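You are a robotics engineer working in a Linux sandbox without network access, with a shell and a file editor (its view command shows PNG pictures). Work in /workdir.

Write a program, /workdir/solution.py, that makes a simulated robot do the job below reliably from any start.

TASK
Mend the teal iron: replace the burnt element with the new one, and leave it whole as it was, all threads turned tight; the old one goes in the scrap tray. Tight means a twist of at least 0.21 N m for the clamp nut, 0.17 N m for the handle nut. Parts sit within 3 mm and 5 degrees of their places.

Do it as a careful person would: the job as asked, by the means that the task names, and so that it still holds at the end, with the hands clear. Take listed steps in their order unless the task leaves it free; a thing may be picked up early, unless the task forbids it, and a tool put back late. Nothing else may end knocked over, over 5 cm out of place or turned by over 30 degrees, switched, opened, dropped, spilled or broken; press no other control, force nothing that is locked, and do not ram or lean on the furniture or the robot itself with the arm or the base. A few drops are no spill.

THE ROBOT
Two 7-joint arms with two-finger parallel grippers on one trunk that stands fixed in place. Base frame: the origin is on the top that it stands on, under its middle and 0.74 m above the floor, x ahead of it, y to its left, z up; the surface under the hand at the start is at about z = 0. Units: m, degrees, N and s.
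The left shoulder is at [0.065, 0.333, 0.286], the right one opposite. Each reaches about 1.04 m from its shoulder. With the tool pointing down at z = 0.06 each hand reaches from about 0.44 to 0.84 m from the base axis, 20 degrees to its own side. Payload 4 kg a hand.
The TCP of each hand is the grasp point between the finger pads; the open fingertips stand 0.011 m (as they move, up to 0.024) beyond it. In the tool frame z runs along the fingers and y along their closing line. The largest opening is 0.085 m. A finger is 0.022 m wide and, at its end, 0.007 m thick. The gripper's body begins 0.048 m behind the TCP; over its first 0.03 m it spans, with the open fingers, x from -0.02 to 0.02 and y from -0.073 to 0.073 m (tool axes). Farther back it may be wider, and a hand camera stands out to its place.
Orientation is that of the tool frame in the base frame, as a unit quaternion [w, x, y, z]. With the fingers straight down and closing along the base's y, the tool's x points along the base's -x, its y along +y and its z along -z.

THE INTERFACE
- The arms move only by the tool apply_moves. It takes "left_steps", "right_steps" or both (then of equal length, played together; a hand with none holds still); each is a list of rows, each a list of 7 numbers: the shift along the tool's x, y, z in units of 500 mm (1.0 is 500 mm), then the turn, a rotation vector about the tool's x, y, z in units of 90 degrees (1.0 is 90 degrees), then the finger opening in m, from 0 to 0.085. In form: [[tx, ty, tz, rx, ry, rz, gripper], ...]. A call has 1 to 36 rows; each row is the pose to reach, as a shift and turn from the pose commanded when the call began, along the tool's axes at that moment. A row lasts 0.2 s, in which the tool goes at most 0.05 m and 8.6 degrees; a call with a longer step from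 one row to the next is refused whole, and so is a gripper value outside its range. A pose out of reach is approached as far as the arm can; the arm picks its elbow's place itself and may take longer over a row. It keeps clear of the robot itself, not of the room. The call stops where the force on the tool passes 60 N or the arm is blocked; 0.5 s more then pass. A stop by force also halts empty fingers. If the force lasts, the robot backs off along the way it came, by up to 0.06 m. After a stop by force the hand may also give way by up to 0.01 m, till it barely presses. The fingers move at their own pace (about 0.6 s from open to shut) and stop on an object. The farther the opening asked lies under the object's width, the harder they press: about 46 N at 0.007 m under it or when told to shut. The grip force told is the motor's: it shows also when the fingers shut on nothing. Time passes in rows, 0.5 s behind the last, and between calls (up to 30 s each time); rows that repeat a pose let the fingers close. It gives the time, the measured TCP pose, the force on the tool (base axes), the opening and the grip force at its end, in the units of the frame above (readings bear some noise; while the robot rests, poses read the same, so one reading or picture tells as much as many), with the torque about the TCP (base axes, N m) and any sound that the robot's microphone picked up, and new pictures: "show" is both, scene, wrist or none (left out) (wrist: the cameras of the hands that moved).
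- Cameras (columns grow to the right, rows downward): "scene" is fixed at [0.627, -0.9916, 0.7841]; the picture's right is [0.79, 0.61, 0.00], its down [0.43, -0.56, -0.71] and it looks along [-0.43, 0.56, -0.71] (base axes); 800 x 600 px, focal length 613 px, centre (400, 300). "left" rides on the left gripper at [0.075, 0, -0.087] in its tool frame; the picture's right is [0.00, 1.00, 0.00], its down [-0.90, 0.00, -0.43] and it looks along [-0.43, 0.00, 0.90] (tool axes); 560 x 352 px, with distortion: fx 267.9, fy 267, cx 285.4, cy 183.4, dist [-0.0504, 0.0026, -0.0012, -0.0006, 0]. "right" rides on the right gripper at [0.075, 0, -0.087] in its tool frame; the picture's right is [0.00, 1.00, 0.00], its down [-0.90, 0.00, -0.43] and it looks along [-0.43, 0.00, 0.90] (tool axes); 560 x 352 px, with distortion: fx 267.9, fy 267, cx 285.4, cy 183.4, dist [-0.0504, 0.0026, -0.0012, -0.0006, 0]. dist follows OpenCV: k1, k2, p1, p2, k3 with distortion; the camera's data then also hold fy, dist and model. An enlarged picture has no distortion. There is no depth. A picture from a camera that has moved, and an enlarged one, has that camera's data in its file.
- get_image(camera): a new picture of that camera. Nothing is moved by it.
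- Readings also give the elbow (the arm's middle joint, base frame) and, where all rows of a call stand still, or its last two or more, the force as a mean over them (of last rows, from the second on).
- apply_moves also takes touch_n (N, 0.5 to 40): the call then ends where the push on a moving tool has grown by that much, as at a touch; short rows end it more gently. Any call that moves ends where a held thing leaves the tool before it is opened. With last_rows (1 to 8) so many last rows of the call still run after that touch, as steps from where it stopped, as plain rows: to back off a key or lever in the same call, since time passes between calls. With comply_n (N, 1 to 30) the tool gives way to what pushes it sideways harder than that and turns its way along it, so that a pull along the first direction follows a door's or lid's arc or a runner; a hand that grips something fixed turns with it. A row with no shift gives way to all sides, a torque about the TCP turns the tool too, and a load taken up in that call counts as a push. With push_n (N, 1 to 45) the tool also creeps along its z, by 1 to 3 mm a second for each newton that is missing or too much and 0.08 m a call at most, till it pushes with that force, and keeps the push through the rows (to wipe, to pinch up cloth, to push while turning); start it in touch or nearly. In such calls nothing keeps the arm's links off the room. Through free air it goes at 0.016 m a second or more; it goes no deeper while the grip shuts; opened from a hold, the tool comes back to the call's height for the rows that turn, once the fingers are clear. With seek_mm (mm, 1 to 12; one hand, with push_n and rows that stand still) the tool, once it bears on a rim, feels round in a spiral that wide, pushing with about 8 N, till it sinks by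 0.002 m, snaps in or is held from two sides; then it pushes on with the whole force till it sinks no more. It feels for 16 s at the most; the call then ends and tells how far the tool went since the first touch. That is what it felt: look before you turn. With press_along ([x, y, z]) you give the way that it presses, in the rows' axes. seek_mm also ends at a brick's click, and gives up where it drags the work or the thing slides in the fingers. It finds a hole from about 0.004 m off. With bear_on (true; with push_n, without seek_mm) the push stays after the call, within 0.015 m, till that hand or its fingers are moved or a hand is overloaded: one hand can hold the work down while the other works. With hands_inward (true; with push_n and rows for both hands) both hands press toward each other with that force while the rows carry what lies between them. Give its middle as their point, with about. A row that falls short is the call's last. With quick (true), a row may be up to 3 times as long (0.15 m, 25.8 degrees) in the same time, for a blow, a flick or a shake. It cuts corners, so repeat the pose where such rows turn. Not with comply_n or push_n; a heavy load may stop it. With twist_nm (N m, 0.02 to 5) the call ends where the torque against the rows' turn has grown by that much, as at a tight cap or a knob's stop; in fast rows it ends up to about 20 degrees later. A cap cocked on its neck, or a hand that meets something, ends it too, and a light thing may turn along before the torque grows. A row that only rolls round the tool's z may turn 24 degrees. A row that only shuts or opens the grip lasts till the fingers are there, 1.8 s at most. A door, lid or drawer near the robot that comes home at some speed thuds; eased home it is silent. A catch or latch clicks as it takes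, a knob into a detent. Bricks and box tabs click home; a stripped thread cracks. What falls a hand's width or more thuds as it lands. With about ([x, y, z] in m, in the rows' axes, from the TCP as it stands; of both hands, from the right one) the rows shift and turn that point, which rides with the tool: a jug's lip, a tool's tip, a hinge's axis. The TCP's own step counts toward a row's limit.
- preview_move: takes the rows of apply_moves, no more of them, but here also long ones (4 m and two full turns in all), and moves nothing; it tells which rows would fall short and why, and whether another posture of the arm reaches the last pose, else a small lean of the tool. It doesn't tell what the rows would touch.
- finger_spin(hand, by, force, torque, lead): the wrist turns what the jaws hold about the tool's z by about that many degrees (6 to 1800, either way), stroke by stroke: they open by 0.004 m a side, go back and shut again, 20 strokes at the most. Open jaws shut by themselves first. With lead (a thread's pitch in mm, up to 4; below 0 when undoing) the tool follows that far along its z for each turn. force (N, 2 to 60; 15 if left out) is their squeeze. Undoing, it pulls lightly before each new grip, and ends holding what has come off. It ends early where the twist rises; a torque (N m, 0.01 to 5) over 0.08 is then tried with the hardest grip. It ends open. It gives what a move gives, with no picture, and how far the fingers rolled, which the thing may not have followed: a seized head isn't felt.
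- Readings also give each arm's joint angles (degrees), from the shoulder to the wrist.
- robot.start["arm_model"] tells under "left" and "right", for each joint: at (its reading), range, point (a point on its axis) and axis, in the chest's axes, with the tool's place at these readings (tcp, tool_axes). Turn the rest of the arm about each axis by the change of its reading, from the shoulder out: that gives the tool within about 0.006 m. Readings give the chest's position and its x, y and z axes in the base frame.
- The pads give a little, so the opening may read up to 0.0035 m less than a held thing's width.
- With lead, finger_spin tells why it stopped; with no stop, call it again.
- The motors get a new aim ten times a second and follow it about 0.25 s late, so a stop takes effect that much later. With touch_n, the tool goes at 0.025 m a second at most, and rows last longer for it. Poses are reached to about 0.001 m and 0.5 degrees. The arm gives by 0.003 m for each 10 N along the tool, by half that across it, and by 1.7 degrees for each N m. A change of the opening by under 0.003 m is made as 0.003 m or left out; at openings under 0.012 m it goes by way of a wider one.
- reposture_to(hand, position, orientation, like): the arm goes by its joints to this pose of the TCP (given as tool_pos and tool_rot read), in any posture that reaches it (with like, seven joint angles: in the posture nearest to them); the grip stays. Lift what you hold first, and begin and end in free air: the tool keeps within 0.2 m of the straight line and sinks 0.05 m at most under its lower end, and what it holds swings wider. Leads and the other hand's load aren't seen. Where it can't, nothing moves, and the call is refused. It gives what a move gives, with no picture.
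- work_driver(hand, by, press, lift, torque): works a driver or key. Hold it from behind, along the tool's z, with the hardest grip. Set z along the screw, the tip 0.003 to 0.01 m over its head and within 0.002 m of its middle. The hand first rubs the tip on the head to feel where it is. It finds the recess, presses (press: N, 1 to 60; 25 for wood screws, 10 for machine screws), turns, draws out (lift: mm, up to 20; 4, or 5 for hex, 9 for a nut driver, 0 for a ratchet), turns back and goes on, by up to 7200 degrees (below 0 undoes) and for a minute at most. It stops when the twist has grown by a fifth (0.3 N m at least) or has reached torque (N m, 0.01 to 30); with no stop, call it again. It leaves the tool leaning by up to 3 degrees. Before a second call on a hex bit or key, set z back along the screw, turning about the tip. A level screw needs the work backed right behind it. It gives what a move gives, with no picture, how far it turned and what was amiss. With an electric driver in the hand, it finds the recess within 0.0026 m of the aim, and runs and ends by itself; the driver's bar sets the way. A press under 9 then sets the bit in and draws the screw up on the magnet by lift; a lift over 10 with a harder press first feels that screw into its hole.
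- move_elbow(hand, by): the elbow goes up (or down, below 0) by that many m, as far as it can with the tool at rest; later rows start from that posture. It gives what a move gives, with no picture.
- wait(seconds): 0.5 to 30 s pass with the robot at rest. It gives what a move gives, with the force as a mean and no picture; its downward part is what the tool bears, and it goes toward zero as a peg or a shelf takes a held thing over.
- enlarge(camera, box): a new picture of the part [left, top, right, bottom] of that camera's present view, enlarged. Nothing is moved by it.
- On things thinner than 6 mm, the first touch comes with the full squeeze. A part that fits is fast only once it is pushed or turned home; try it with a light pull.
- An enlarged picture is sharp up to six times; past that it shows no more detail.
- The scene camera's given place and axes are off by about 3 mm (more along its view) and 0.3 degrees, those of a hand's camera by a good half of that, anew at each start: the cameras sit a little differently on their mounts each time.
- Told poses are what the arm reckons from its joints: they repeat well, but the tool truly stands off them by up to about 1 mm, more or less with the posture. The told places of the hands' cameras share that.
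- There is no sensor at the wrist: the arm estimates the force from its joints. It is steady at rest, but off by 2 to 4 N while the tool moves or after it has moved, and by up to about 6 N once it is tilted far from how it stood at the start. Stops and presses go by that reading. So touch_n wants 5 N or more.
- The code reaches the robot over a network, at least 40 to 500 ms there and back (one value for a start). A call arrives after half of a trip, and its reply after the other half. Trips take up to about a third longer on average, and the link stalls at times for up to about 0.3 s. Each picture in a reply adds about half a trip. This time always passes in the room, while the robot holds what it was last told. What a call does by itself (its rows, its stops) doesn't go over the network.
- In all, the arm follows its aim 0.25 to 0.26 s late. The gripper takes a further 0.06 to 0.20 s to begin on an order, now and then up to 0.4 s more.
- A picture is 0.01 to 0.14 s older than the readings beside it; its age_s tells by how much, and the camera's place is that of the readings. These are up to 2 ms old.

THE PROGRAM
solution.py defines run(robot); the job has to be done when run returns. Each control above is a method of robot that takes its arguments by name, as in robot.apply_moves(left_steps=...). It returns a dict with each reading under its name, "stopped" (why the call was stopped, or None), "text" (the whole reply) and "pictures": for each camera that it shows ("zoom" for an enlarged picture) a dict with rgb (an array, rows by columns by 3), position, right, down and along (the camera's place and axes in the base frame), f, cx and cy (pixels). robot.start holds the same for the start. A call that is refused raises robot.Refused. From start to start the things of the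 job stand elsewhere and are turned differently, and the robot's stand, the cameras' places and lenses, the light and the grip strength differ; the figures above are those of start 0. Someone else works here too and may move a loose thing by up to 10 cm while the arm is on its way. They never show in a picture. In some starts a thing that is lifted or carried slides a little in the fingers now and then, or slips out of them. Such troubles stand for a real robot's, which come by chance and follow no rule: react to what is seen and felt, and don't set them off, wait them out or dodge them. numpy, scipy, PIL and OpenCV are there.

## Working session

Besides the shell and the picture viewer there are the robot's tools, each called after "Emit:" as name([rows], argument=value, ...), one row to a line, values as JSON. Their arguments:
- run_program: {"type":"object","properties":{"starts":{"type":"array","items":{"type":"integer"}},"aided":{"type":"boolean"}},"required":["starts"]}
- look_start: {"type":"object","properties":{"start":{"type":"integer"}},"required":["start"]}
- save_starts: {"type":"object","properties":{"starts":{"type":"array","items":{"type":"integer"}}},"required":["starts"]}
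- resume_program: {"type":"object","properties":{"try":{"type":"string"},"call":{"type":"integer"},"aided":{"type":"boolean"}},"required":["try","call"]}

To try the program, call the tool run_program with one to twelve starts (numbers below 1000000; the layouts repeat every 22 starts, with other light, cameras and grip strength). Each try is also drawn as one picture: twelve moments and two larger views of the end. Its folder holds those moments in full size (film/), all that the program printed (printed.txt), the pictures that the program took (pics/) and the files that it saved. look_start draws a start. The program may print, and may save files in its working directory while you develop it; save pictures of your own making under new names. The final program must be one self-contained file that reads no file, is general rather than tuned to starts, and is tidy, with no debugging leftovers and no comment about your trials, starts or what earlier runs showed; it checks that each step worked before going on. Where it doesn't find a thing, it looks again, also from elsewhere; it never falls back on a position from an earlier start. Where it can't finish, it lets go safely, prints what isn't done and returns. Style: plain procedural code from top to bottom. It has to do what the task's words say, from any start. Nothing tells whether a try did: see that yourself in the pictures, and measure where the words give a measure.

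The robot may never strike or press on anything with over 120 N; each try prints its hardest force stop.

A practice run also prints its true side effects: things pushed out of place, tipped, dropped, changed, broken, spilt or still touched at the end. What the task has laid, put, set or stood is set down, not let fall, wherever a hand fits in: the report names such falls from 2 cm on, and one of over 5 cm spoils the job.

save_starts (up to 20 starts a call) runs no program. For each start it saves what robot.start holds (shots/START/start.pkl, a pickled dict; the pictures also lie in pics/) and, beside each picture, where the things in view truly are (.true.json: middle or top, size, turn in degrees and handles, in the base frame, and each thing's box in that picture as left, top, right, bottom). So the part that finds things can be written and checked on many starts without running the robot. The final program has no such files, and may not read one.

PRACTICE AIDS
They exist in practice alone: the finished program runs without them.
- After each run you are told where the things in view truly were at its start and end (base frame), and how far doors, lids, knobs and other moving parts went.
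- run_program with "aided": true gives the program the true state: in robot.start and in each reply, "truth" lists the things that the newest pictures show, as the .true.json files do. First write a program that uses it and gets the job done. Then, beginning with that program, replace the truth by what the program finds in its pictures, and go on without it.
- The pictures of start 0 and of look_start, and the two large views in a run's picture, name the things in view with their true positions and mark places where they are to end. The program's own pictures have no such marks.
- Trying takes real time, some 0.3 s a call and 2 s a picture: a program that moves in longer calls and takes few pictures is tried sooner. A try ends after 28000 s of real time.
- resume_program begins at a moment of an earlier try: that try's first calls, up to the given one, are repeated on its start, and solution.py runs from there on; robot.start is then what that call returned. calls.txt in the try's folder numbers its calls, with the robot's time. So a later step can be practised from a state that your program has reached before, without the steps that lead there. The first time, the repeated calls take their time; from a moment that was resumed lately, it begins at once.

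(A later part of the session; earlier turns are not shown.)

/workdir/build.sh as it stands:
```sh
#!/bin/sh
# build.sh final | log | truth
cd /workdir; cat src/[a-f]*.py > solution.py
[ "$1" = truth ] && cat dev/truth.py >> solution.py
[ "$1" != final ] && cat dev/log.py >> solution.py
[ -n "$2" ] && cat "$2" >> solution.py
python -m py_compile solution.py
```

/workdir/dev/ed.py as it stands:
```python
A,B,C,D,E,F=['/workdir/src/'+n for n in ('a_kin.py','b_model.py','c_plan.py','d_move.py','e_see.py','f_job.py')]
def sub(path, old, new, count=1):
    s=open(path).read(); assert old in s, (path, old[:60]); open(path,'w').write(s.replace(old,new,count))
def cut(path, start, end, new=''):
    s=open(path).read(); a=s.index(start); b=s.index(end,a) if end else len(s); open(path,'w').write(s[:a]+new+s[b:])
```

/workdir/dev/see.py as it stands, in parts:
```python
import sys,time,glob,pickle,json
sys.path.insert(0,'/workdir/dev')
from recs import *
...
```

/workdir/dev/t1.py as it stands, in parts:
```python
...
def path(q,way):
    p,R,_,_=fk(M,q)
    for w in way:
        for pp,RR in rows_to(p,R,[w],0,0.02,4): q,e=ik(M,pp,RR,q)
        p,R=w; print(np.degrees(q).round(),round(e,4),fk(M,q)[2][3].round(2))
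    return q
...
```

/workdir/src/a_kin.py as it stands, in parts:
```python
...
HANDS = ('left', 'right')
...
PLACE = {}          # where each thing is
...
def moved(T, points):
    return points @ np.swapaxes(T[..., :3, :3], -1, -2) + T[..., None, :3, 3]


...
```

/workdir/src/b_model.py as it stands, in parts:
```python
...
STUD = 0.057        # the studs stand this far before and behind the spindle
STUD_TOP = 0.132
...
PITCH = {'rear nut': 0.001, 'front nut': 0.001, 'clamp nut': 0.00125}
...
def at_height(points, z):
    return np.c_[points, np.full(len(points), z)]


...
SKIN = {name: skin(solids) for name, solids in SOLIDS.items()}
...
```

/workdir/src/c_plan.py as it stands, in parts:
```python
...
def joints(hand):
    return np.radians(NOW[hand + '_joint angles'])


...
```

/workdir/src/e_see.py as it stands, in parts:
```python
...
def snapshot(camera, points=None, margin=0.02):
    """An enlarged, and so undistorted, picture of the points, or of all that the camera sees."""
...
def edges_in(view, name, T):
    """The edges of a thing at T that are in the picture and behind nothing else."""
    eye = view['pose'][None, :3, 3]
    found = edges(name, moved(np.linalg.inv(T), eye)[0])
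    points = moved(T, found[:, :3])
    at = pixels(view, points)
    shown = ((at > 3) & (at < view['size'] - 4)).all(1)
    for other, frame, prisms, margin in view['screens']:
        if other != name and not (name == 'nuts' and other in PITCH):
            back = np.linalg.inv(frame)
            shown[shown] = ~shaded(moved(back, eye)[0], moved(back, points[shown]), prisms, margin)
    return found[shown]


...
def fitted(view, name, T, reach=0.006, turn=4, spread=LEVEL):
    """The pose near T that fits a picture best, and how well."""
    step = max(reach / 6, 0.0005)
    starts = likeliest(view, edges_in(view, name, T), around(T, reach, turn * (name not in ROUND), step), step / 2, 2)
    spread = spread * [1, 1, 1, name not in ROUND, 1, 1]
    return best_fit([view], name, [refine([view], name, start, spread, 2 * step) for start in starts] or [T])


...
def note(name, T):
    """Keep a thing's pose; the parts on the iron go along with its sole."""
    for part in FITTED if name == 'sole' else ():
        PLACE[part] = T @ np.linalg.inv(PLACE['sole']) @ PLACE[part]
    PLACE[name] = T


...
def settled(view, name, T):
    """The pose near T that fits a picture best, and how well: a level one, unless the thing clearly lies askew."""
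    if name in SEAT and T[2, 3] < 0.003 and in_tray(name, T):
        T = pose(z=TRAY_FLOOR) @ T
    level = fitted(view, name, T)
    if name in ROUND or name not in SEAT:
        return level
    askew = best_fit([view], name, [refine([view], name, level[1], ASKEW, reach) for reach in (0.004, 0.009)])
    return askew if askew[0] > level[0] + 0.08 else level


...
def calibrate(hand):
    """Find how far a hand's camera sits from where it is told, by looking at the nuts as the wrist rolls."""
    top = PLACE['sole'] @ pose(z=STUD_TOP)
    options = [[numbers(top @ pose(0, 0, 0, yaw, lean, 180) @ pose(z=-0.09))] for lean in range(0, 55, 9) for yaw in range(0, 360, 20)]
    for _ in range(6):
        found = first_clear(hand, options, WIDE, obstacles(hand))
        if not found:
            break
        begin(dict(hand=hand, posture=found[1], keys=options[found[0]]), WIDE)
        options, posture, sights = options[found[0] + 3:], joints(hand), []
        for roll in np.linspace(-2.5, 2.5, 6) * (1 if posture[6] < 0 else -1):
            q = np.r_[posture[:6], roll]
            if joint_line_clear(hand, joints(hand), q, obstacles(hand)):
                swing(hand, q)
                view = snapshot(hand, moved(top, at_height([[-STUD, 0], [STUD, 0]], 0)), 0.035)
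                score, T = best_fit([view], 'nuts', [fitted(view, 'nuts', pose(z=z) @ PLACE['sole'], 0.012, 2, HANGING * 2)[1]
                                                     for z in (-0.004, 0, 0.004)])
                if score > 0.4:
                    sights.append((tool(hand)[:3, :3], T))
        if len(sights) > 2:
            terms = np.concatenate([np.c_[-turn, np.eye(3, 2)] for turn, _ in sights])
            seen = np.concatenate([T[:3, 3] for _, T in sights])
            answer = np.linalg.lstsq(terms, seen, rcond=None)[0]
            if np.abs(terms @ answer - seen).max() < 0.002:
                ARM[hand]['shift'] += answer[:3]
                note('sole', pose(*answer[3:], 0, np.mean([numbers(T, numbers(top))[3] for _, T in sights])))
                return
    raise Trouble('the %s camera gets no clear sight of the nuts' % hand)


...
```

Emit:
run_program(starts=[1,6,8,18], aided=true)

```text
start 1: the program ran to its end; ended at 151 s after 48 calls; force stops 0; side effects: none; picture: runs/035_start1/film.png
truly, at the start (base frame, m): new element middle [0.339, -0.054, 0.012], turned 162.0 degrees; iron hood middle [0.486, -0.275, 0.039], turned 135.0 degrees; iron handle middle [0.489, -0.278, 0.091], turned 135.0 degrees; heat knob middle [0.489, -0.278, 0.069], turned 135.0 degrees; handle nut middle [0.529, -0.318, 0.127], turned 135.0 degrees; handle nut middle [0.449, -0.238, 0.127], turned 135.0 degrees; scrap tray top [0.657, -0.467, 0.004], turned 159.0 degrees; leaflet middle [0.336, -0.554, 0.133], turned 121.0 degrees; soleplate middle [0.481, -0.27, 0.07], turned 135.0 degrees; blue reel middle [0.261, 0.091, 0.021], turned -45.0 degrees; reel pin middle [0.205, -0.057, 0.044], turned -45.0 degrees; scrap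 tray middle [0.657, -0.467, 0.011], turned 159.0 degrees; yellow reel middle [0.208, 0.038, 0.021], turned -45.0 degrees
truly, at the end (base frame, m): new element middle [0.339, -0.054, 0.012], turned 162.0 degrees; iron hood middle [0.486, -0.275, 0.039], turned 135.0 degrees; iron handle middle [0.489, -0.278, 0.091], turned 135.0 degrees; heat knob middle [0.489, -0.278, 0.069], turned 135.0 degrees; handle nut middle [0.529, -0.318, 0.127], turned 135.0 degrees; handle nut middle [0.449, -0.238, 0.127], turned 135.0 degrees; scrap tray top [0.657, -0.467, 0.004], turned 159.0 degrees; reel pin middle [0.205, -0.057, 0.044], turned -45.0 degrees; soleplate middle [0.481, -0.27, 0.07], turned 135.0 degrees; reel pin middle [0.169, -0.022, 0.044], turned -45.0 degrees; yellow reel middle [0.208, 0.038, 0.021], turned -45.0 degrees; blue reel middle [0.261, 0.091, 0.021], turned -45.0 degrees; reel pin middle [0.134, 0.014, 0.044], turned -45.0 degrees; green reel middle [0.155, 0.091, 0.021], turned -45.0 degrees; red reel middle [0.208, 0.144, 0.021], turned -45.0 degrees; reel pin middle [0.099, 0.049, 0.044], turned -45.0 degrees
Stopped, as survey only. Not done: take the rear nut off; take the front nut off; take the handle off; take the knob off; take the hood off; take the clamp nut off; take the plate off; scrap the burnt element; fit the new element; fit the plate; fit the clamp nut; fit the hood; fit the knob; fit the handle; fit the front nut; fit the rear nut.

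start 6: the program ran to its end; ended at 154 s after 51 calls; force stops 0; side effects: none; picture: runs/035_start6/film.png
truly, at the start (base frame, m): new element middle [0.214, -0.284, 0.012], turned -112.0 degrees; iron hood middle [0.15, -0.538, 0.039], turned 90.0 degrees; iron handle middle [0.15, -0.542, 0.091], turned 90.0 degrees; heat knob middle [0.15, -0.542, 0.069], turned 90.0 degrees; handle nut middle [0.15, -0.599, 0.127], turned 90.0 degrees; handle nut middle [0.15, -0.485, 0.127], turned 90.0 degrees; scrap tray top [0.079, -0.77, 0.004], turned 102.0 degrees; scrap tray middle [0.079, -0.77, 0.011], turned 102.0 degrees; grip pillar middle [0.07, -0.93, 0.023], turned -90.0 degrees; brass nut middle [0.14, -0.93, 0.007], turned -90.0 degrees; cockerel latch middle [0.24, -0.94, 0.037], turned 90.0 degrees; wooden grip middle [-0.015, -0.965, 0.012], turned 90.0 degrees; grip pillar middle [0.07, -1.0, 0.023], turned -90.0 degrees; brass nut middle [0.14, -1.0, 0.007], turned -90.0 degrees; soleplate middle [0.15, -0.53, 0.07], turned 90.0 degrees; hinge pin middle [0.241, -1.02, 0.012], turned 90.0 degrees
truly, at the end (base frame, m): new element middle [0.214, -0.284, 0.012], turned -112.0 degrees; iron hood middle [0.15, -0.538, 0.039], turned 90.0 degrees; iron handle middle [0.15, -0.542, 0.091], turned 90.0 degrees; heat knob middle [0.15, -0.542, 0.069], turned 90.0 degrees; handle nut middle [0.15, -0.599, 0.127], turned 90.0 degrees; handle nut middle [0.15, -0.485, 0.127], turned 90.0 degrees; scrap tray top [0.079, -0.77, 0.004], turned 102.0 degrees; reel pin middle [0.105, -0.185, 0.044], turned -90.0 degrees; blue reel middle [0.25, -0.12, 0.021], turned -90.0 degrees; yellow reel middle [0.175, -0.12, 0.021],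 turned -90.0 degrees; reel pin middle [0.105, -0.135, 0.044], turned -90.0 degrees; reel pin middle [0.105, -0.085, 0.044], turned -90.0 degrees; red reel middle [0.25, -0.045, 0.021], turned -90.0 degrees; green reel middle [0.175, -0.045, 0.021], turned -90.0 degrees; reel pin middle [0.105, -0.035, 0.044], turned -90.0 degrees; soleplate middle [0.15, -0.53, 0.07], turned 90.0 degrees
Stopped, as survey only. Not done: take the rear nut off; take the front nut off; take the handle off; take the knob off; take the hood off; take the clamp nut off; take the plate off; scrap the burnt element; fit the new element; fit the plate; fit the clamp nut; fit the hood; fit the knob; fit the handle; fit the front nut; fit the rear nut.

start 8: the program ran to its end; ended at 131 s after 48 calls; force stops 0; side effects: none; picture: runs/035_start8/film.png
truly, at the start (base frame, m): new element middle [0.317, -0.077, 0.012], turned 52.0 degrees; iron hood middle [0.2, -0.338, 0.039], turned 90.0 degrees; iron handle middle [0.2, -0.342, 0.091], turned 90.0 degrees; heat knob middle [0.2, -0.342, 0.069], turned 90.0 degrees; handle nut middle [0.2, -0.399, 0.127], turned 90.0 degrees; handle nut middle [0.2, -0.285, 0.127], turned 90.0 degrees; blue reel middle [0.3, 0.08, 0.021], turned -90.0 degrees; soleplate middle [0.2, -0.331, 0.07], turned 90.0 degrees; red reel middle [0.3, 0.155, 0.021], turned -90.0 degrees
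truly, at the end (base frame, m): new element middle [0.317, -0.077, 0.012], turned 52.0 degrees; iron hood middle [0.2, -0.338, 0.039], turned 90.0 degrees; iron handle middle [0.2, -0.342, 0.091], turned 90.0 degrees; heat knob middle [0.2, -0.342, 0.069], turned 90.0 degrees; handle nut middle [0.2, -0.399, 0.127], turned 90.0 degrees; handle nut middle [0.2, -0.285, 0.127], turned 90.0 degrees; scrap tray top [0.153, -0.571, 0.004], turned 88.0 degrees; reel pin middle [0.155, 0.015, 0.044], turned -90.0 degrees; reel pin middle [0.155, 0.065, 0.044], turned -90.0 degrees; soleplate middle [0.2, -0.331, 0.07], turned 90.0 degrees; yellow reel middle [0.225, 0.08, 0.021], turned -90.0 degrees; blue reel middle [0.3, 0.08, 0.021], turned -90.0 degrees; reel pin middle [0.155, 0.115, 0.044], turned -90.0 degrees; green reel middle [0.225, 0.155, 0.021], turned -90.0 degrees; red reel middle [0.3, 0.155, 0.021], turned -90.0 degrees; reel pin middle [0.155, 0.165, 0.044], turned -90.0 degrees
Stopped, as survey only. Not done: take the rear nut off; take the front nut off; take the handle off; take the knob off; take the hood off; take the clamp nut off; take the plate off; scrap the burnt element; fit the new element; fit the plate; fit the clamp nut; fit the hood; fit the knob; fit the handle; fit the front nut; fit the rear nut.

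start 18: the program ran to its end; ended at 307 s after 98 calls; force stops 0; side effects: none; picture: runs/035_start18/film.png
truly, at the start (base frame, m): new element middle [0.185, 0.045, 0.012], turned -177.0 degrees; iron hood middle [0.2, -0.238, 0.039], turned 90.0 degrees; iron handle middle [0.2, -0.242, 0.091], turned 90.0 degrees; heat knob middle [0.2, -0.242, 0.069], turned 90.0 degrees; handle nut middle [0.2, -0.299, 0.127], turned 90.0 degrees; handle nut middle [0.2, -0.185, 0.127], turned 90.0 degrees; scrap tray top [0.225, -0.49, 0.004], turned 104.0 degrees; cockerel latch middle [0.29, -0.64, 0.037], turned 90.0 degrees; scrap tray middle [0.225, -0.49, 0.011], turned 104.0 degrees; hinge pin middle [0.291, -0.72, 0.012], turned 90.0 degrees; brass nut middle [0.19, -0.63, 0.007], turned -90.0 degrees
truly, at the end (base frame, m): new element middle [0.185, 0.045, 0.012], turned -177.0 degrees; iron hood middle [0.2, -0.238, 0.039], turned 90.0 degrees; iron handle middle [0.2, -0.242, 0.091], turned 90.0 degrees; heat knob middle [0.2, -0.242, 0.069], turned 90.0 degrees; handle nut middle [0.2, -0.299, 0.127], turned 90.0 degrees; handle nut middle [0.2, -0.185, 0.127], turned 90.0 degrees; scrap tray top [0.225, -0.49, 0.004], turned 104.0 degrees; soleplate middle [0.2, -0.23, 0.07], turned 90.0 degrees; scrap tray middle [0.225, -0.49, 0.011], turned 104.0 degrees; leaflet middle [-0.151, -0.314, 0.133], turned 88.0 degrees; reel pin middle [0.155, 0.115, 0.044], turned -90.0 degrees; reel pin middle [0.155, 0.165, 0.044], turned -90.0 degrees
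Stopped, as the right camera gets no clear sight of the nuts. Not done: take the rear nut off; take the front nut off; take the handle off; take the knob off; take the hood off; take the clamp nut off; take the plate off; scrap the burnt element; fit the new element; fit the plate; fit the clamp nut; fit the hood; fit the knob; fit the handle; fit the front nut; fit the rear nut.
```

```bash
cd /workdir/runs; for r in 035_*; do echo == $r; grep "@@" $r/log.txt | cut -c1-300; done; grep -v "@@" 035_start18/log.txt | cut -c1-230 | sed -n 1,50p
```

```text
== 035_start1
@@ find_iron sole #1 9s  scores [0.56] [  0.4884  -0.2708   0.     135.0083   0.       0.    ]  err [-0.3  7.   0. ] yaw 0.0 tilt 0
@@ find_leaflet leaflet #3 3s  scores [0.23, 0.45] [  0.339   -0.5473   0.     121.4868   0.       0.    ]  err [3.  6.7 0. ] yaw 0.5 tilt 0
@@ calibrate sole #9 4s None scores [0.77, 0.77, 0.77, 0.77, 0.62, 0.62, 0.44, 0.62, 0.58, 0.53, 0.43, 0.58] [  0.4886  -0.2775   0.     135.0476   0.       0.    ] moved 6.7 err [-0.2  0.3  0. ] yaw 0.0 tilt 0 [-1.2628 -0.3744 -4.0469]
@@ calibrate sole #15 4s None scores [0.65, 0.65, 0.62, 0.65, 0.68, 0.68, 0.68, 0.68, 0.74, 0.74, 0.73, 0.74] [  0.4883  -0.2767   0.     134.8932   0.       0.    ] moved 0.9 err [-0.5  1.   0. ] yaw -0.1 tilt 0 [ 0.7859  0.4432 -1.3612]
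@@ locate tray #18 5s None scores [0.83, 0.83, 0.76, 0.76, 0.8, 0.8] [ 0.6577 -0.4671  0.     68.5871  0.      0.    ] moved 99.0 err [ 0.7 -0.1 -0. ] yaw -0.4 tilt None
@@ locate new element #21 7s None scores [0.79, 0.81, 0.0, 0.0, 0.25, 0.8, 0.23, 0.39, 0.76, 0.77, 0.77, 0.77] [  0.3419  -0.0548   0.     161.9322   0.       0.    ] moved 104.6 err [ 0.5 -0.  -0.5] yaw -0.1 tilt 0
== 035_start18
@@ find_iron sole #1 9s  scores [0.55] [ 0.2138 -0.2289  0.     89.9655  0.      0.    ]  
@@ find_leaflet leaflet #4 8s  scores [0.43, 0.31, 0.4] [-0.1493 -0.3155  0.     86.923   0.      0.    ]  err [ 1.7 -1.5  0. ] yaw -1.1 tilt 0
== 035_start6
@@ find_iron sole #1 10s  scores [0.58] [ 0.1498 -0.55    0.     90.1369  0.      0.    ]  err [-0.3 -9.   0. ] yaw 0.1 tilt 0
@@ find_leaflet leaflet #2 2s  scores [0.68] [-0.1816 -0.5523  0.     88.3015  0.      0.    ]  
@@ calibrate sole #8 12s None scores [0.74, 0.74, 0.56, 0.74, 0.73, 0.73, 0.72, 0.73, 0.52, 0.5, 0.49, 0.52] [ 0.1506 -0.5412  0.     89.857   0.      0.    ] moved 8.9 err [ 0.6 -0.2  0. ] yaw -0.1 tilt 0 [ 1.6634 -0.2975  0.5097]
@@ calibrate sole #14 6s None scores [0.77, 0.77, 0.77, 0.77, 0.72, 0.72, 0.46, 0.72, 0.64, 0.64, 0.64, 0.64] [ 0.1509 -0.5417  0.     89.9986  0.      0.    ] moved 0.6 err [ 0.9 -0.7  0. ] yaw -0.0 tilt 0 [-0.0152  0.2617 -3.4363]
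@@ locate tray #17 5s None scores [0.85, 0.85, 0.78, 0.78, 0.79, 0.8] [   0.0788   -0.7702    0.     -167.6221    0.        0.    ] moved 165.4 err [-0.2 -0.2  0. ] yaw 0.4 tilt None
@@ locate new element #20 9s None scores [0.79, 0.79, 0.33, 0.79, 0.39, 0.79, 0.79, 0.79, 0.76, 0.76, 0.76, 0.76] [   0.2144   -0.282    -0.0013 -111.5742   -0.6917   -0.9822] moved 195.3 err [-0.3 -0.2 -1.7] yaw 0.4 tilt 0
== 035_start8
@@ find_iron sole #1 8s  scores [0.45] [ 0.2043 -0.3397  0.     90.048   0.      0.    ]  err [4.3 2.3 0. ] yaw 0.0 tilt 0
@@ find_leaflet leaflet #2 1s  scores [0.89] [-0.1263 -0.3437  0.     91.3994  0.      0.    ]  
@@ calibrate sole #8 5s None scores [0.62, 0.62, 0.51, 0.62, 0.65, 0.65, 0.46, 0.65, 0.77, 0.77, 0.6, 0.77] [ 0.2009 -0.3429  0.     89.6379  0.      0.    ] moved 4.9 err [ 1.  -0.9  0. ] yaw -0.4 tilt 0 [ 1.0303 -1.0327 -2.7582]
@@ calibrate sole #13 3s None scores [0.54, 0.54, 0.42, 0.54, 0.71, 0.71, 0.7, 0.71, 0.72, 0.72, 0.7, 0.72] [ 0.2    -0.3421  0.     89.8195  0.      0.    ] moved 1.3 err [-0.  -0.1  0. ] yaw -0.2 tilt 0 [-0.3387  1.1687 -2.741 ]
@@ locate tray #16 4s None scores [0.86, 0.86, 0.77, 0.77, 0.82, 0.82] [ 0.1543 -0.5724  0.     -2.0951  0.      0.    ] moved 109.5 err [ 1.3 -1.4 -0. ] yaw -0.1 tilt None
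@@ locate new element #19 8s None scores [0.74, 0.74, 0.74, 0.74, 0.36, 0.38, 0.74, 0.74, 0.75, 0.77, 0.76, 0.77] [ 0.3157 -0.0787  0.     51.6832  0.      0.    ] moved 160.3 err [ 0.3  0.3 -0.5] yaw -0.3 tilt 0
2 [17] l repos0 {'like': [-30.0, 0.0, 0.0, 55.0, 0.0, 100.0, 0.0]} p[0.3972, 0.5226, 0.6069] a[30.0, -24.9, 180.0] F[-0.1, -0.1, 0.6] T0.01 w0.0851 q[-21, 0, 9, 55, 0, 100, 0]  
3 [26] r repos0 {'like': [-80.0, 0.0, 0.0, 55.0, 0.0, 100.0, 0.0]} p[0.1288, -0.7123, 0.6062] a[-79.9, -25.0, 179.8] F[0.8, -1.3, -0.2] T0.02 w0.0851 q[-45, -1, 34, 56, 1, 100, 0]  
5 [30] r repos0 {'like': [-80.0, 0.0, 0.0, 55.0, 0.0, 100.0, 0.0]} p[0.1288, -0.7119, 0.6063] a[-80.0, -25.0, 180.0] F[0.4, -0.8, -0.5] T-0.1 w0.0851 q[-45, -1, 34, 56, 1, 100, 0]  
6 [37] l repos0 {'like': [81.0, 25.0, 0.0, 59.0, -4.0, 94.0, -111.0]} p[0.116, -0.1696, 0.3852] a[29.8, 4.5, 180.1] F[0.2, 1.4, 0.4] T0.01 w0.0851 q[80, 26, -1, 59, -4, 94, -111]  
7 [38] l apply1  p[0.1165, -0.1695, 0.3855] a[29.9, 4.6, 180.0] F[0.0, 1.4, 0.4] T0.02 w0.0851 q[80, 26, -1, 59, -4, 94, -111]  
9 [43] r repos0 {'like': [-80.0, 0.0, 0.0, 55.0, 0.0, 100.0, 0.0]} p[0.1289, -0.7119, 0.6063] a[-79.9, -25.0, 180.0] F[0.6, -0.8, -0.5] T-0.11 w0.0851 q[-45, -1, 34, 56, 1, 100, 0]  
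10 [45] l repos0 {'like': [79.0, 19.0, 1.0, 51.0, 1.0, 107.0, -94.0]} p[0.1557, -0.1098, 0.4814] a[15.9, -0.8, 176.9] F[-0.8, 1.1, 0.7] T-0.21 w0.0851 q[77, 19, -2, 51, 2, 107, -94]  
11 [52] l repos0 {'like': [52.0, 21.0, -50.0, 75.0, 6.0, 67.0, 22.0]} p[0.0285, -0.2025, 0.4091] a[-120.0, -25.6, 180.2] F[-0.9, 1.7, 1.1] T0.03 w0.0851 q[52, 20, -49, 76, 6, 67, 22]  
12 [53] l apply1  p[0.0287, -0.2024, 0.4091] a[-120.0, -25.6, 180.2] F[-0.9, 1.7, 1.0] T0.03 w0.0851 q[52, 20, -49, 76, 6, 67, 22]  
14 [62] l repos0 {'like': [-30.0, 0.0, 0.0, 55.0, 0.0, 100.0, 0.0]} p[0.3964, 0.5235, 0.6067] a[30.0, -25.1, 180.0] F[1.3, 0.9, 0.0] T-0.07 w0.0851 q[-20, 0, 10, 55, 0, 100, 0]  
15 [66] r repos0 {'like': [33.0, -11.0, 0.0, 133.0, -0.0, 58.0, 57.0]} p[0.2138, -0.2284, 0.2216] a[89.8, 0.3, 179.8] F[1.6, 0.4, 0.9] T0.15 w0.0851 q[31, -11, -2, 133, 0, 58, 57]  
16 [67] r apply1  p[0.214, -0.2285, 0.2217] a[89.8, 0.2, 179.8] F[1.7, 0.4, 1.1] T0.15 w0.0851 q[31, -11, -2, 133, 0, 58, 57]  
17 [73] r repos0 {'like': [31.0, -11.0, -2.0, 133.0, -0.0, 58.0, 143.0]} p[0.2142, -0.2283, 0.2215] a[176.1, 0.3, 180.0] F[-0.4, -1.8, 0.8] T0.07 w0.0851 q[32, -11, -1, 133, 0, 58, 143]  
19 [78] r repos0 {'like': [31.0, -11.0, -2.0, 133.0, -0.0, 58.0, 86.0]} p[0.2141, -0.2286, 0.2219] a[119.0, 0.2, 180.1] F[-0.4, -0.9, -0.7] T0.01 w0.0851 q[29, -11, -3, 133, -1, 58, 87]  
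21 [83] r repos0 {'like': [31.0, -11.0, -2.0, 133.0, -0.0, 58.0, 29.0]} p[0.2144, -0.2285, 0.2215] a[61.8, -0.0, 179.8] F[0.7, -0.6, -0.7] T-0.02 w0.0851 q[28, -11, -4, 133, -1, 58, 30]  
23 [88] r repos0 {'like': [31.0, -11.0, -2.0, 133.0, -0.0, 58.0, -29.0]} p[0.2142, -0.2285, 0.2217] a[4.2, -0.1, 179.9] F[0.2, 0.5, 0.4] T-0.1 w0.0851 q[30, -11, -2, 133, 0, 58, -28]  
25 [92] r repos0 {'like': [31.0, -11.0, -2.0, 133.0, -0.0, 58.0, -86.0]} p[0.2142, -0.2283, 0.2215] a[-53.0, -0.1, 180.3] F[-0.3, -1.3, 0.2] T0.0 w0.0851 q[31, -11, -2, 134, 0, 58, -86]  
27 [97] r repos0 {'like': [31.0, -11.0, -2.0, 133.0, -0.0, 58.0, -143.0]} p[0.2143, -0.2283, 0.2216] a[-110.5, -0.1, 180.5] F[0.0, -1.6, -0.8] T0.02 w0.0851 q[29, -11, -4, 133, 0, 58, -143]  
29 [113] r repos0 {'like': [33.0, -11.0, -0.0, 133.0, -0.0, 58.0, 117.0]} p[0.2138, -0.2286, 0.2217] a[149.9, 0.1, 179.9] F[-0.7, -2.0, -0.1] T0.09 w0.0851 q[34, -11, 1, 134, 0, 58, 116]  
30 [114] r apply1  p[0.2138, -0.2286, 0.2217] a[149.9, 0.1, 179.9] F[-0.6, -2.0, 0.0] T0.09 w0.0851 q[34, -11, 1, 134, 0, 58, 116]  
31 [116] r repos0 {'like': [34.0, -11.0, 1.0, 134.0, 0.0, 58.0, 143.0]} p[0.2139, -0.2285, 0.2216] a[176.8, 0.1, 179.8] F[-2.1, -0.8, 0.2] T-0.05 w0.0851 q[36, -12, 3, 134, 0, 58, 143]  
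33 [121] r repos0 {'like': [34.0, -11.0, 1.0, 134.0, 0.0, 58.0, 86.0]} p[0.2137, -0.2285, 0.2215] a[119.6, 0.1, 179.9] F[0.5, -0.6, -0.9] T0.06 w0.0851 q[34, -11, 0, 133, 0, 58, 86]  
35 [126] r repos0 {'like': [34.0, -11.0, 1.0, 134.0, 0.0, 58.0, 29.0]} p[0.2139, -0.2284, 0.2212] a[62.1, -0.2, 180.0] F[-0.5, -0.3, -0.2] T-0.04 w0.0851 q[33, -11, 0, 134, 0, 58, 29]  
37 [131] r repos0 {'like': [34.0, -11.0, 1.0, 134.0, 0.0, 58.0, -29.0]} p[0.2139, -0.2285, 0.2214] a[4.7, -0.2, 180.2] F[-0.5, -1.2, -0.1] T0.02 w0.0851 q[32, -11, -1, 134, 0, 58, -28]  
39 [136] r repos0 {'like': [34.0, -11.0, 1.0, 134.0, 0.0, 58.0, -86.0]} p[0.2141, -0.2283, 0.2216] a[-52.5, -0.2, 180.4] F[0.1, -0.1, 0.5] T-0.01 w0.0851 q[33, -12, 0, 134, 0, 58, -86]  
41 [141] r repos0 {'like': [34.0, -11.0, 1.0, 134.0, 0.0, 58.0, -143.0]} p[0.2141, -0.2282, 0.2213] a[-109.6, 0.2, 180.3] F[0.3, -2.2, 0.9] T-0.03 w0.0851 q[32, -11, -1, 134, 0, 57, -142]  
43 [159] r repos0 {'like': [65.0, -13.0, 25.0, 134.0, 7.0, 58.0, 166.0]} p[0.2136, -0.229, 0.2221] a[-150.3, 0.1, 179.8] F[0.1, -0.5, 0.8] T0.09 w0.0851 q[64, -14, 25, 134, 6, 58, 167]  
44 [160] r apply1  p[0.2135, -0.229, 0.2221] a[-150.3, 0.1, 179.8] F[0.2, -0.5, 0.8] T0.09 w0.0851 q[64, -13, 25, 134, 6, 58, 167]  
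45 [162] r repos0 {'like': [64.0, -13.0, 25.0, 134.0, 6.0, 58.0, 143.0]} p[0.2135, -0.229, 0.2219] a[-174.0, -0.1, 179.9] F[0.1, 0.3, -0.3] T0.19 w0.0851 q[62, -13, 23, 134, 6, 58, 144]  
47 [167] r repos0 {'like': [64.0, -13.0, 25.0, 134.0, 6.0, 58.0, 86.0]} p[0.2136, -0.2285, 0.2219] a[128.7, -0.1, 180.0] F[-0.7, -1.3, -0.9] T-0.07 w0.0851 q[60, -13, 22, 134, 5, 58, 87]  
49 [172] r repos0 {'like': [64.0, -13.0, 25.0, 134.0, 6.0, 58.0, 29.0]} p[0.2133, -0.2288, 0.2219] a[71.6, 0.1, 180.3] F[-0.1, -0.5, -0.2] T0.04 w0.0851 q[59, -13, 21, 134, 5, 58, 30]  
51 [177] r repos0 {'like': [64.0, -13.0, 25.0, 134.0, 6.0, 58.0, -29.0]} p[0.2132, -0.2286, 0.2221] a[14.3, 0.2, 180.1] F[1.2, -1.2, 0.2] T0.06 w0.0851 q[60, -13, 22, 134, 5, 58, -27]  
53 [182] r repos0 {'like': [64.0, -13.0, 25.0, 134.0, 6.0, 58.0, -86.0]} p[0.2134, -0.2286, 0.2226] a[-43.2, 0.3, 180.0] F[0.5, -2.0, -0.3] T-0.14 w0.0851 q[61, -13, 22, 134, 6, 58, -85]  
55 [187] r repos0 {'like': [64.0, -13.0, 25.0, 134.0, 6.0, 58.0, -143.0]} p[0.2137, -0.229, 0.222] a[-100.1, 0.2, 180.0] F[-0.7, 0.3, -1.3] T0.06 w0.0851 q[63, -13, 24, 134, 6, 58, -143]  
57 [191] r repos0 {'like': [33.0, -11.0, 0.0, 133.0, -0.0, 58.0, -123.0]} p[0.2137, -0.2287, 0.2219] a[-90.2, 0.1, 180.1] F[-1.0, -0.5, -0.6] T0.15 w0.0851 q[32, -11, -1, 133, 0, 58, -123]  
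58 [192] r apply1  p[0.2137, -0.2287, 0.222] a[-90.2, 0.2, 180.2] F[-0.9, -0.8, -0.6] T0.15 w0.0851 q[32, -11, -1, 134, 0, 58, -123]  
59 [194] r repos0 {'like': [32.0, -11.0, -1.0, 134.0, -0.0, 58.0, -143.0]} p[0.2132, -0.2291, 0.2218] a[-110.9, 0.1, 180.2] F[-0.9, -0.9, 1.7] T-0.11 w0.0851 q[31, -12, -1, 134, 0, 58, -144]  
61 [199] r repos0 {'like': [32.0, -11.0, -1.0, 134.0, -0.0, 58.0, -86.0]} p[0.2134, -0.229, 0.2216] a[-53.2, 0.3, 180.0] F[1.0, -1.8, -0.3] T-0.04 w0.0851 q[33, -11, 0, 134, 0, 58, -86]  
63 [204] r repos0 {'like': [32.0, -11.0, -1.0, 134.0, -0.0, 58.0, -29.0]} p[0.2131, -0.229, 0.2215] a[3.7, 0.1, 180.0] F[-0.1, 1.1, 0.9] T0.04 w0.0851 q[34, -11, 1, 134, 0, 58, -29]  
65 [209] r repos0 {'like': [32.0, -11.0, -1.0, 134.0, -0.0, 58.0, 29.0]} p[0.2129, -0.2291, 0.2217] a[61.2, 0.1, 179.9] F[0.7, -0.1, -1.1] T0.12 w0.0851 q[34, -12, 1, 134, 0, 58, 28]  
67 [214] r repos0 {'like': [32.0, -11.0, -1.0, 134.0, -0.0, 58.0, 86.0]} p[0.213, -0.2288, 0.2214] a[118.7, -0.0, 179.7] F[-1.6, -0.9, 1.3] T0.01 w0.0851 q[34, -12, 1, 134, 0, 58, 85]  
69 [219] r repos0 {'like': [32.0, -11.0, -1.0, 134.0, -0.0, 58.0, 143.0]} p[0.2134, -0.2292, 0.2216] a[175.9, 0.1, 179.9] F[-0.1, 0.3, 0.7] T-0.05 w0.0851 q[32, -11, 0, 134, 0, 58, 143]  
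71 [232] r repos0 {'like': [33.0, -11.0, 0.0, 133.0, -0.0, 58.0, -63.0]} p[0.2138, -0.2289, 0.2216] a[-29.8, -0.0, 179.9] F[-0.9, -1.0, 1.0] T-0.08 w0.0851 q[30, -11, -3, 133, 0, 58, -62]  
72 [233] r apply1  p[0.2138, -0.2289, 0.2216] a[-29.8, -0.0, 179.9] F[-1.0, -1.0, 1.0] T-0.08 w0.0851 q[30, -11, -3, 133, 0, 58, -62]  
73 [238] r repos0 {'like': [30.0, -11.0, -3.0, 133.0, -0.0, 58.0, -143.0]} p[0.2139, -0.2288, 0.2212] a[-110.9, 0.1, 179.9] F[-0.1, -0.5, 0.0] T0.12 w0.0851 q[31, -11, -2, 133, 0, 58, -143]  
75 [243] r repos0 {'like': [30.0, -11.0, -3.0, 133.0, -0.0, 58.0, -86.0]} p[0.2139, -0.2287, 0.2214] a[-53.7, -0.1, 179.9] F[0.7, -1.1, 0.4] T-0.1 w0.0851 q[31, -11, -2, 133, 0, 58, -86]  
77 [248] r repos0 {'like': [30.0, -11.0, -3.0, 133.0, -0.0, 58.0, -29.0]} p[0.2136, -0.229, 0.2216] a[3.2, 0.0, 179.7] F[0.0, -1.3, -0.2] T0.01 w0.0851 q[31, -11, -2, 133, 0, 58, -30]  
79 [253] r repos0 {'like': [30.0, -11.0, -3.0, 133.0, -0.0, 58.0, 29.0]} p[0.2137, -0.229, 0.2209] a[60.9, 0.3, 179.9] F[-0.1, -1.1, 0.3] T-0.08 w0.0851 q[30, -11, -2, 133, 0, 58, 28]  
81 [258] r repos0 {'like': [30.0, -11.0, -3.0, 133.0, -0.0, 58.0, 86.0]} p[0.2139, -0.229, 0.2212] a[118.0, 0.1, 180.1] F[-0.6, -1.6, -0.6] T0.11 w0.0851 q[32, -11, -1, 133, 0, 58, 85]  
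83 [263] r repos0 {'like': [30.0, -11.0, -3.0, 133.0, -0.0, 58.0, 143.0]} p[0.2136, -0.2289, 0.2214] a[175.5, 0.1, 180.2] F[0.6, -1.5, 0.5] T-0.01 w0.0851 q[32, -11, -1, 133, 0, 58, 142]  
```

```bash
cd /workdir && cat > /tmp/e4.py <<'E'
import sys; sys.path.insert(0,'/workdir/dev')
from ed import *
sub(E,"        if other != name and not (name == 'nuts' and other in PITCH):\n","        if other != name and (name in SKIN or other in HANDS):\n")
sub(E,'''    return askew if askew[0] > level[0] + 0.08 else level
''','''    return (askew[0] - 0.08, askew[1]) if askew[0] - 0.08 > level[0] else level
''')
sub(E,'''        options, posture, sights = options[found[0] + 3:], joints(hand), []
''','''        note('sole', fitted(snapshot(hand), 'iron', PLACE['sole'], 0.03)[1])
        options, posture, sights = options[found[0] + 3:], joints(hand), []
''')
sub(E,"snapshot(hand, moved(top, at_height([[-STUD, 0], [STUD, 0]], 0)), 0.035)","snapshot(hand, moved(PLACE['sole'], at_height([[-STUD, 0], [STUD, 0]], STUD_TOP)), 0.03)")
E
python /tmp/e4.py; ./build.sh log
```

```text
(no output)
```

Emit:
run_program(starts=[44,45,46,47], aided=true)

```text
start 44: the program ran to its end; ended at 62 s after 23 calls; force stops 0; side effects: none; picture: runs/036_start44/film.png
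truly, at the start (base frame, m): new element middle [0.24, -0.272, 0.012], turned 48.0 degrees; iron hood middle [0.15, -0.538, 0.039], turned 90.0 degrees; iron handle middle [0.15, -0.542, 0.091], turned 90.0 degrees; heat knob middle [0.15, -0.542, 0.069], turned 90.0 degrees; handle nut middle [0.15, -0.599, 0.127], turned 90.0 degrees; handle nut middle [0.15, -0.485, 0.127], turned 90.0 degrees; scrap tray top [0.177, -0.749, 0.004], turned 99.0 degrees; grip pillar middle [0.07, -0.93, 0.023], turned -90.0 degrees; scrap tray middle [0.177, -0.749, 0.011], turned 99.0 degrees; brass nut middle [0.14, -0.93, 0.007], turned -90.0 degrees; cockerel latch middle [0.24, -0.94, 0.037], turned 90.0 degrees; wooden grip middle [-0.015, -0.965, 0.012], turned 90.0 degrees; grip pillar middle [0.07, -1.0, 0.023], turned -90.0 degrees; brass nut middle [0.14, -1.0, 0.007], turned -90.0 degrees; soleplate middle [0.15, -0.53, 0.07], turned 90.0 degrees; leaflet middle [-0.17, -0.553, 0.133], turned 99.0 degrees
truly, at the end (base frame, m): new element middle [0.24, -0.272, 0.012], turned 48.0 degrees; iron hood middle [0.15, -0.538, 0.039], turned 90.0 degrees; iron handle middle [0.15, -0.542, 0.091], turned 90.0 degrees; heat knob middle [0.15, -0.542, 0.069], turned 90.0 degrees; handle nut middle [0.15, -0.599, 0.127], turned 90.0 degrees; handle nut middle [0.15, -0.485, 0.127], turned 90.0 degrees; scrap tray top [0.177, -0.749, 0.004], turned 99.0 degrees; soleplate middle [0.15, -0.53, 0.07], turned 90.0 degrees; scrap tray middle [0.177, -0.749, 0.011], turned 99.0 degrees; leaflet middle [-0.17, -0.553, 0.133], turned 99.0 degrees; reel pin middle [0.105, -0.185, 0.044], turned -90.0 degrees; reel pin middle [0.105, -0.135, 0.044], turned -90.0 degrees; yellow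 reel middle [0.175, -0.12, 0.021], turned -90.0 degrees; blue reel middle [0.25, -0.12, 0.021], turned -90.0 degrees; reel pin middle [0.105, -0.085, 0.044], turned -90.0 degrees
Stopped, as the left arm finds no way: it found no way there; nothing moved. Not done: take the rear nut off; take the front nut off; take the handle off; take the knob off; take the hood off; take the clamp nut off; take the plate off; scrap the burnt element; fit the new element; fit the plate; fit the clamp nut; fit the hood; fit the knob; fit the handle; fit the front nut; fit the rear nut.

start 45: the program ran to its end; ended at 1634 s after 630 calls; force stops 0; side effects: none; picture: runs/036_start45/film.png
truly, at the start (base frame, m): new element middle [0.339, -0.054, 0.012], turned 162.0 degrees; iron hood middle [0.486, -0.275, 0.039], turned 135.0 degrees; iron handle middle [0.489, -0.278, 0.091], turned 135.0 degrees; heat knob middle [0.489, -0.278, 0.069], turned 135.0 degrees; handle nut middle [0.529, -0.318, 0.127], turned 135.0 degrees; handle nut middle [0.449, -0.238, 0.127], turned 135.0 degrees; scrap tray top [0.657, -0.467, 0.004], turned 159.0 degrees; leaflet middle [0.336, -0.554, 0.133], turned 121.0 degrees; soleplate middle [0.481, -0.27, 0.07], turned 135.0 degrees; scrap tray middle [0.657, -0.467, 0.011], turned 159.0 degrees; reel pin middle [0.205, -0.057, 0.044], turned -45.0 degrees; grip pillar middle [0.706, -0.609, 0.023], turned -45.0 degrees; blue reel middle [0.261, 0.091, 0.021], turned -45.0 degrees
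truly, at the end (base frame, m): new element middle [0.487, -0.275, 0.028], turned 136.0 degrees; iron hood middle [0.485, -0.271, 0.039], turned 136.0 degrees; iron handle middle [0.489, -0.275, 0.091], turned 136.0 degrees; heat knob middle [0.488, -0.276, 0.069], turned 136.0 degrees; handle nut middle [0.529, -0.316, 0.127], turned 108.0 degrees; handle nut middle [0.447, -0.237, 0.127], turned 119.0 degrees; burnt element middle [0.659, -0.469, 0.016], turned -111.0 degrees; scrap tray top [0.657, -0.467, 0.004], turned 159.0 degrees
the right arm was stopped: stopped (left hand): the held thing left the tool; the commanded pose is now the measured one
The iron is mended.

start 46: the program ran to its end; ended at 131 s after 44 calls; force stops 0; side effects: none; picture: runs/036_start46/film.png
truly, at the start (base frame, m): new element middle [0.178, -0.091, 0.012], turned 160.0 degrees; iron hood middle [0.2, -0.338, 0.039], turned 90.0 degrees; iron handle middle [0.2, -0.342, 0.091], turned 90.0 degrees; heat knob middle [0.2, -0.342, 0.069], turned 90.0 degrees; handle nut middle [0.2, -0.399, 0.127], turned 90.0 degrees; handle nut middle [0.2, -0.285, 0.127], turned 90.0 degrees; scrap tray middle [0.223, -0.569, 0.011], turned 119.0 degrees; cockerel latch middle [0.29, -0.74, 0.037], turned 90.0 degrees; soleplate middle [0.2, -0.33, 0.07], turned 90.0 degrees; blue reel middle [0.3, 0.08, 0.021], turned -90.0 degrees; red reel middle [0.3, 0.155, 0.021], turned -90.0 degrees; yellow reel middle [0.225, 0.08, 0.021], turned -90.0 degrees
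truly, at the end (base frame, m): new element middle [0.178, -0.091, 0.012], turned 160.0 degrees; iron hood middle [0.2, -0.338, 0.039], turned 90.0 degrees; iron handle middle [0.2, -0.342, 0.091], turned 90.0 degrees; heat knob middle [0.2, -0.342, 0.069], turned 90.0 degrees; handle nut middle [0.2, -0.399, 0.127], turned 90.0 degrees; handle nut middle [0.2, -0.285, 0.127], turned 90.0 degrees; scrap tray top [0.223, -0.569, 0.004], turned 119.0 degrees; reel pin middle [0.155, 0.015, 0.044], turned -90.0 degrees; reel pin middle [0.155, 0.065, 0.044], turned -90.0 degrees; soleplate middle [0.2, -0.33, 0.07], turned 90.0 degrees; yellow reel middle [0.225, 0.08, 0.021], turned -90.0 degrees; blue reel middle [0.3, 0.08, 0.021], turned -90.0 degrees; reel pin middle [0.155, 0.115, 0.044], turned -90.0 degrees; green reel middle [0.225, 0.155, 0.021], turned -90.0 degrees; red reel middle [0.3, 0.155, 0.021], turned -90.0 degrees; reel pin middle [0.155, 0.165, 0.044], turned -90.0 degrees
Stopped, as no spot to lay the hood. Not done: take the rear nut off; take the front nut off; take the handle off; take the knob off; take the hood off; take the clamp nut off; take the plate off; scrap the burnt element; fit the new element; fit the plate; fit the clamp nut; fit the hood; fit the knob; fit the handle; fit the front nut; fit the rear nut.

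start 47: the program ran to its end; ended at 1724 s after 623 calls; force stops 0; side effects: none; picture: runs/036_start47/film.png
truly, at the start (base frame, m): new element middle [0.362, -0.026, 0.012], turned -77.0 degrees; iron hood middle [0.486, -0.275, 0.039], turned 135.0 degrees; iron handle middle [0.489, -0.277, 0.091], turned 135.0 degrees; heat knob middle [0.489, -0.277, 0.069], turned 135.0 degrees; handle nut middle [0.529, -0.318, 0.127], turned 135.0 degrees; handle nut middle [0.449, -0.237, 0.127], turned 135.0 degrees; scrap tray top [0.682, -0.427, 0.004], turned 145.0 degrees; leaflet middle [0.383, -0.53, 0.133], turned 144.0 degrees; grip pillar middle [0.707, -0.608, 0.023], turned -45.0 degrees; scrap tray middle [0.682, -0.427, 0.011], turned 145.0 degrees; wooden grip middle [0.672, -0.693, 0.012], turned 135.0 degrees; soleplate middle [0.481, -0.269, 0.07], turned 135.0 degrees; reel pin middle [0.205, -0.057, 0.044], turned -45.0 degrees; brass nut middle [0.756, -0.559, 0.007], turned -45.0 degrees; blue reel middle [0.261, 0.092, 0.021], turned -45.0 degrees; grip pillar middle [0.756, -0.658, 0.023], turned -45.0 degrees
truly, at the end (base frame, m): new element middle [0.485, -0.275, 0.028], turned 134.0 degrees; iron hood middle [0.483, -0.274, 0.039], turned 134.0 degrees; iron handle middle [0.485, -0.277, 0.091], turned 134.0 degrees; heat knob middle [0.487, -0.277, 0.069], turned 135.0 degrees; handle nut middle [0.527, -0.317, 0.127], turned 102.0 degrees; handle nut middle [0.447, -0.236, 0.127], turned 105.0 degrees; burnt element middle [0.682, -0.429, 0.016], turned 55.0 degrees; scrap tray top [0.682, -0.427, 0.004], turned 145.0 degrees
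The iron is mended.
```

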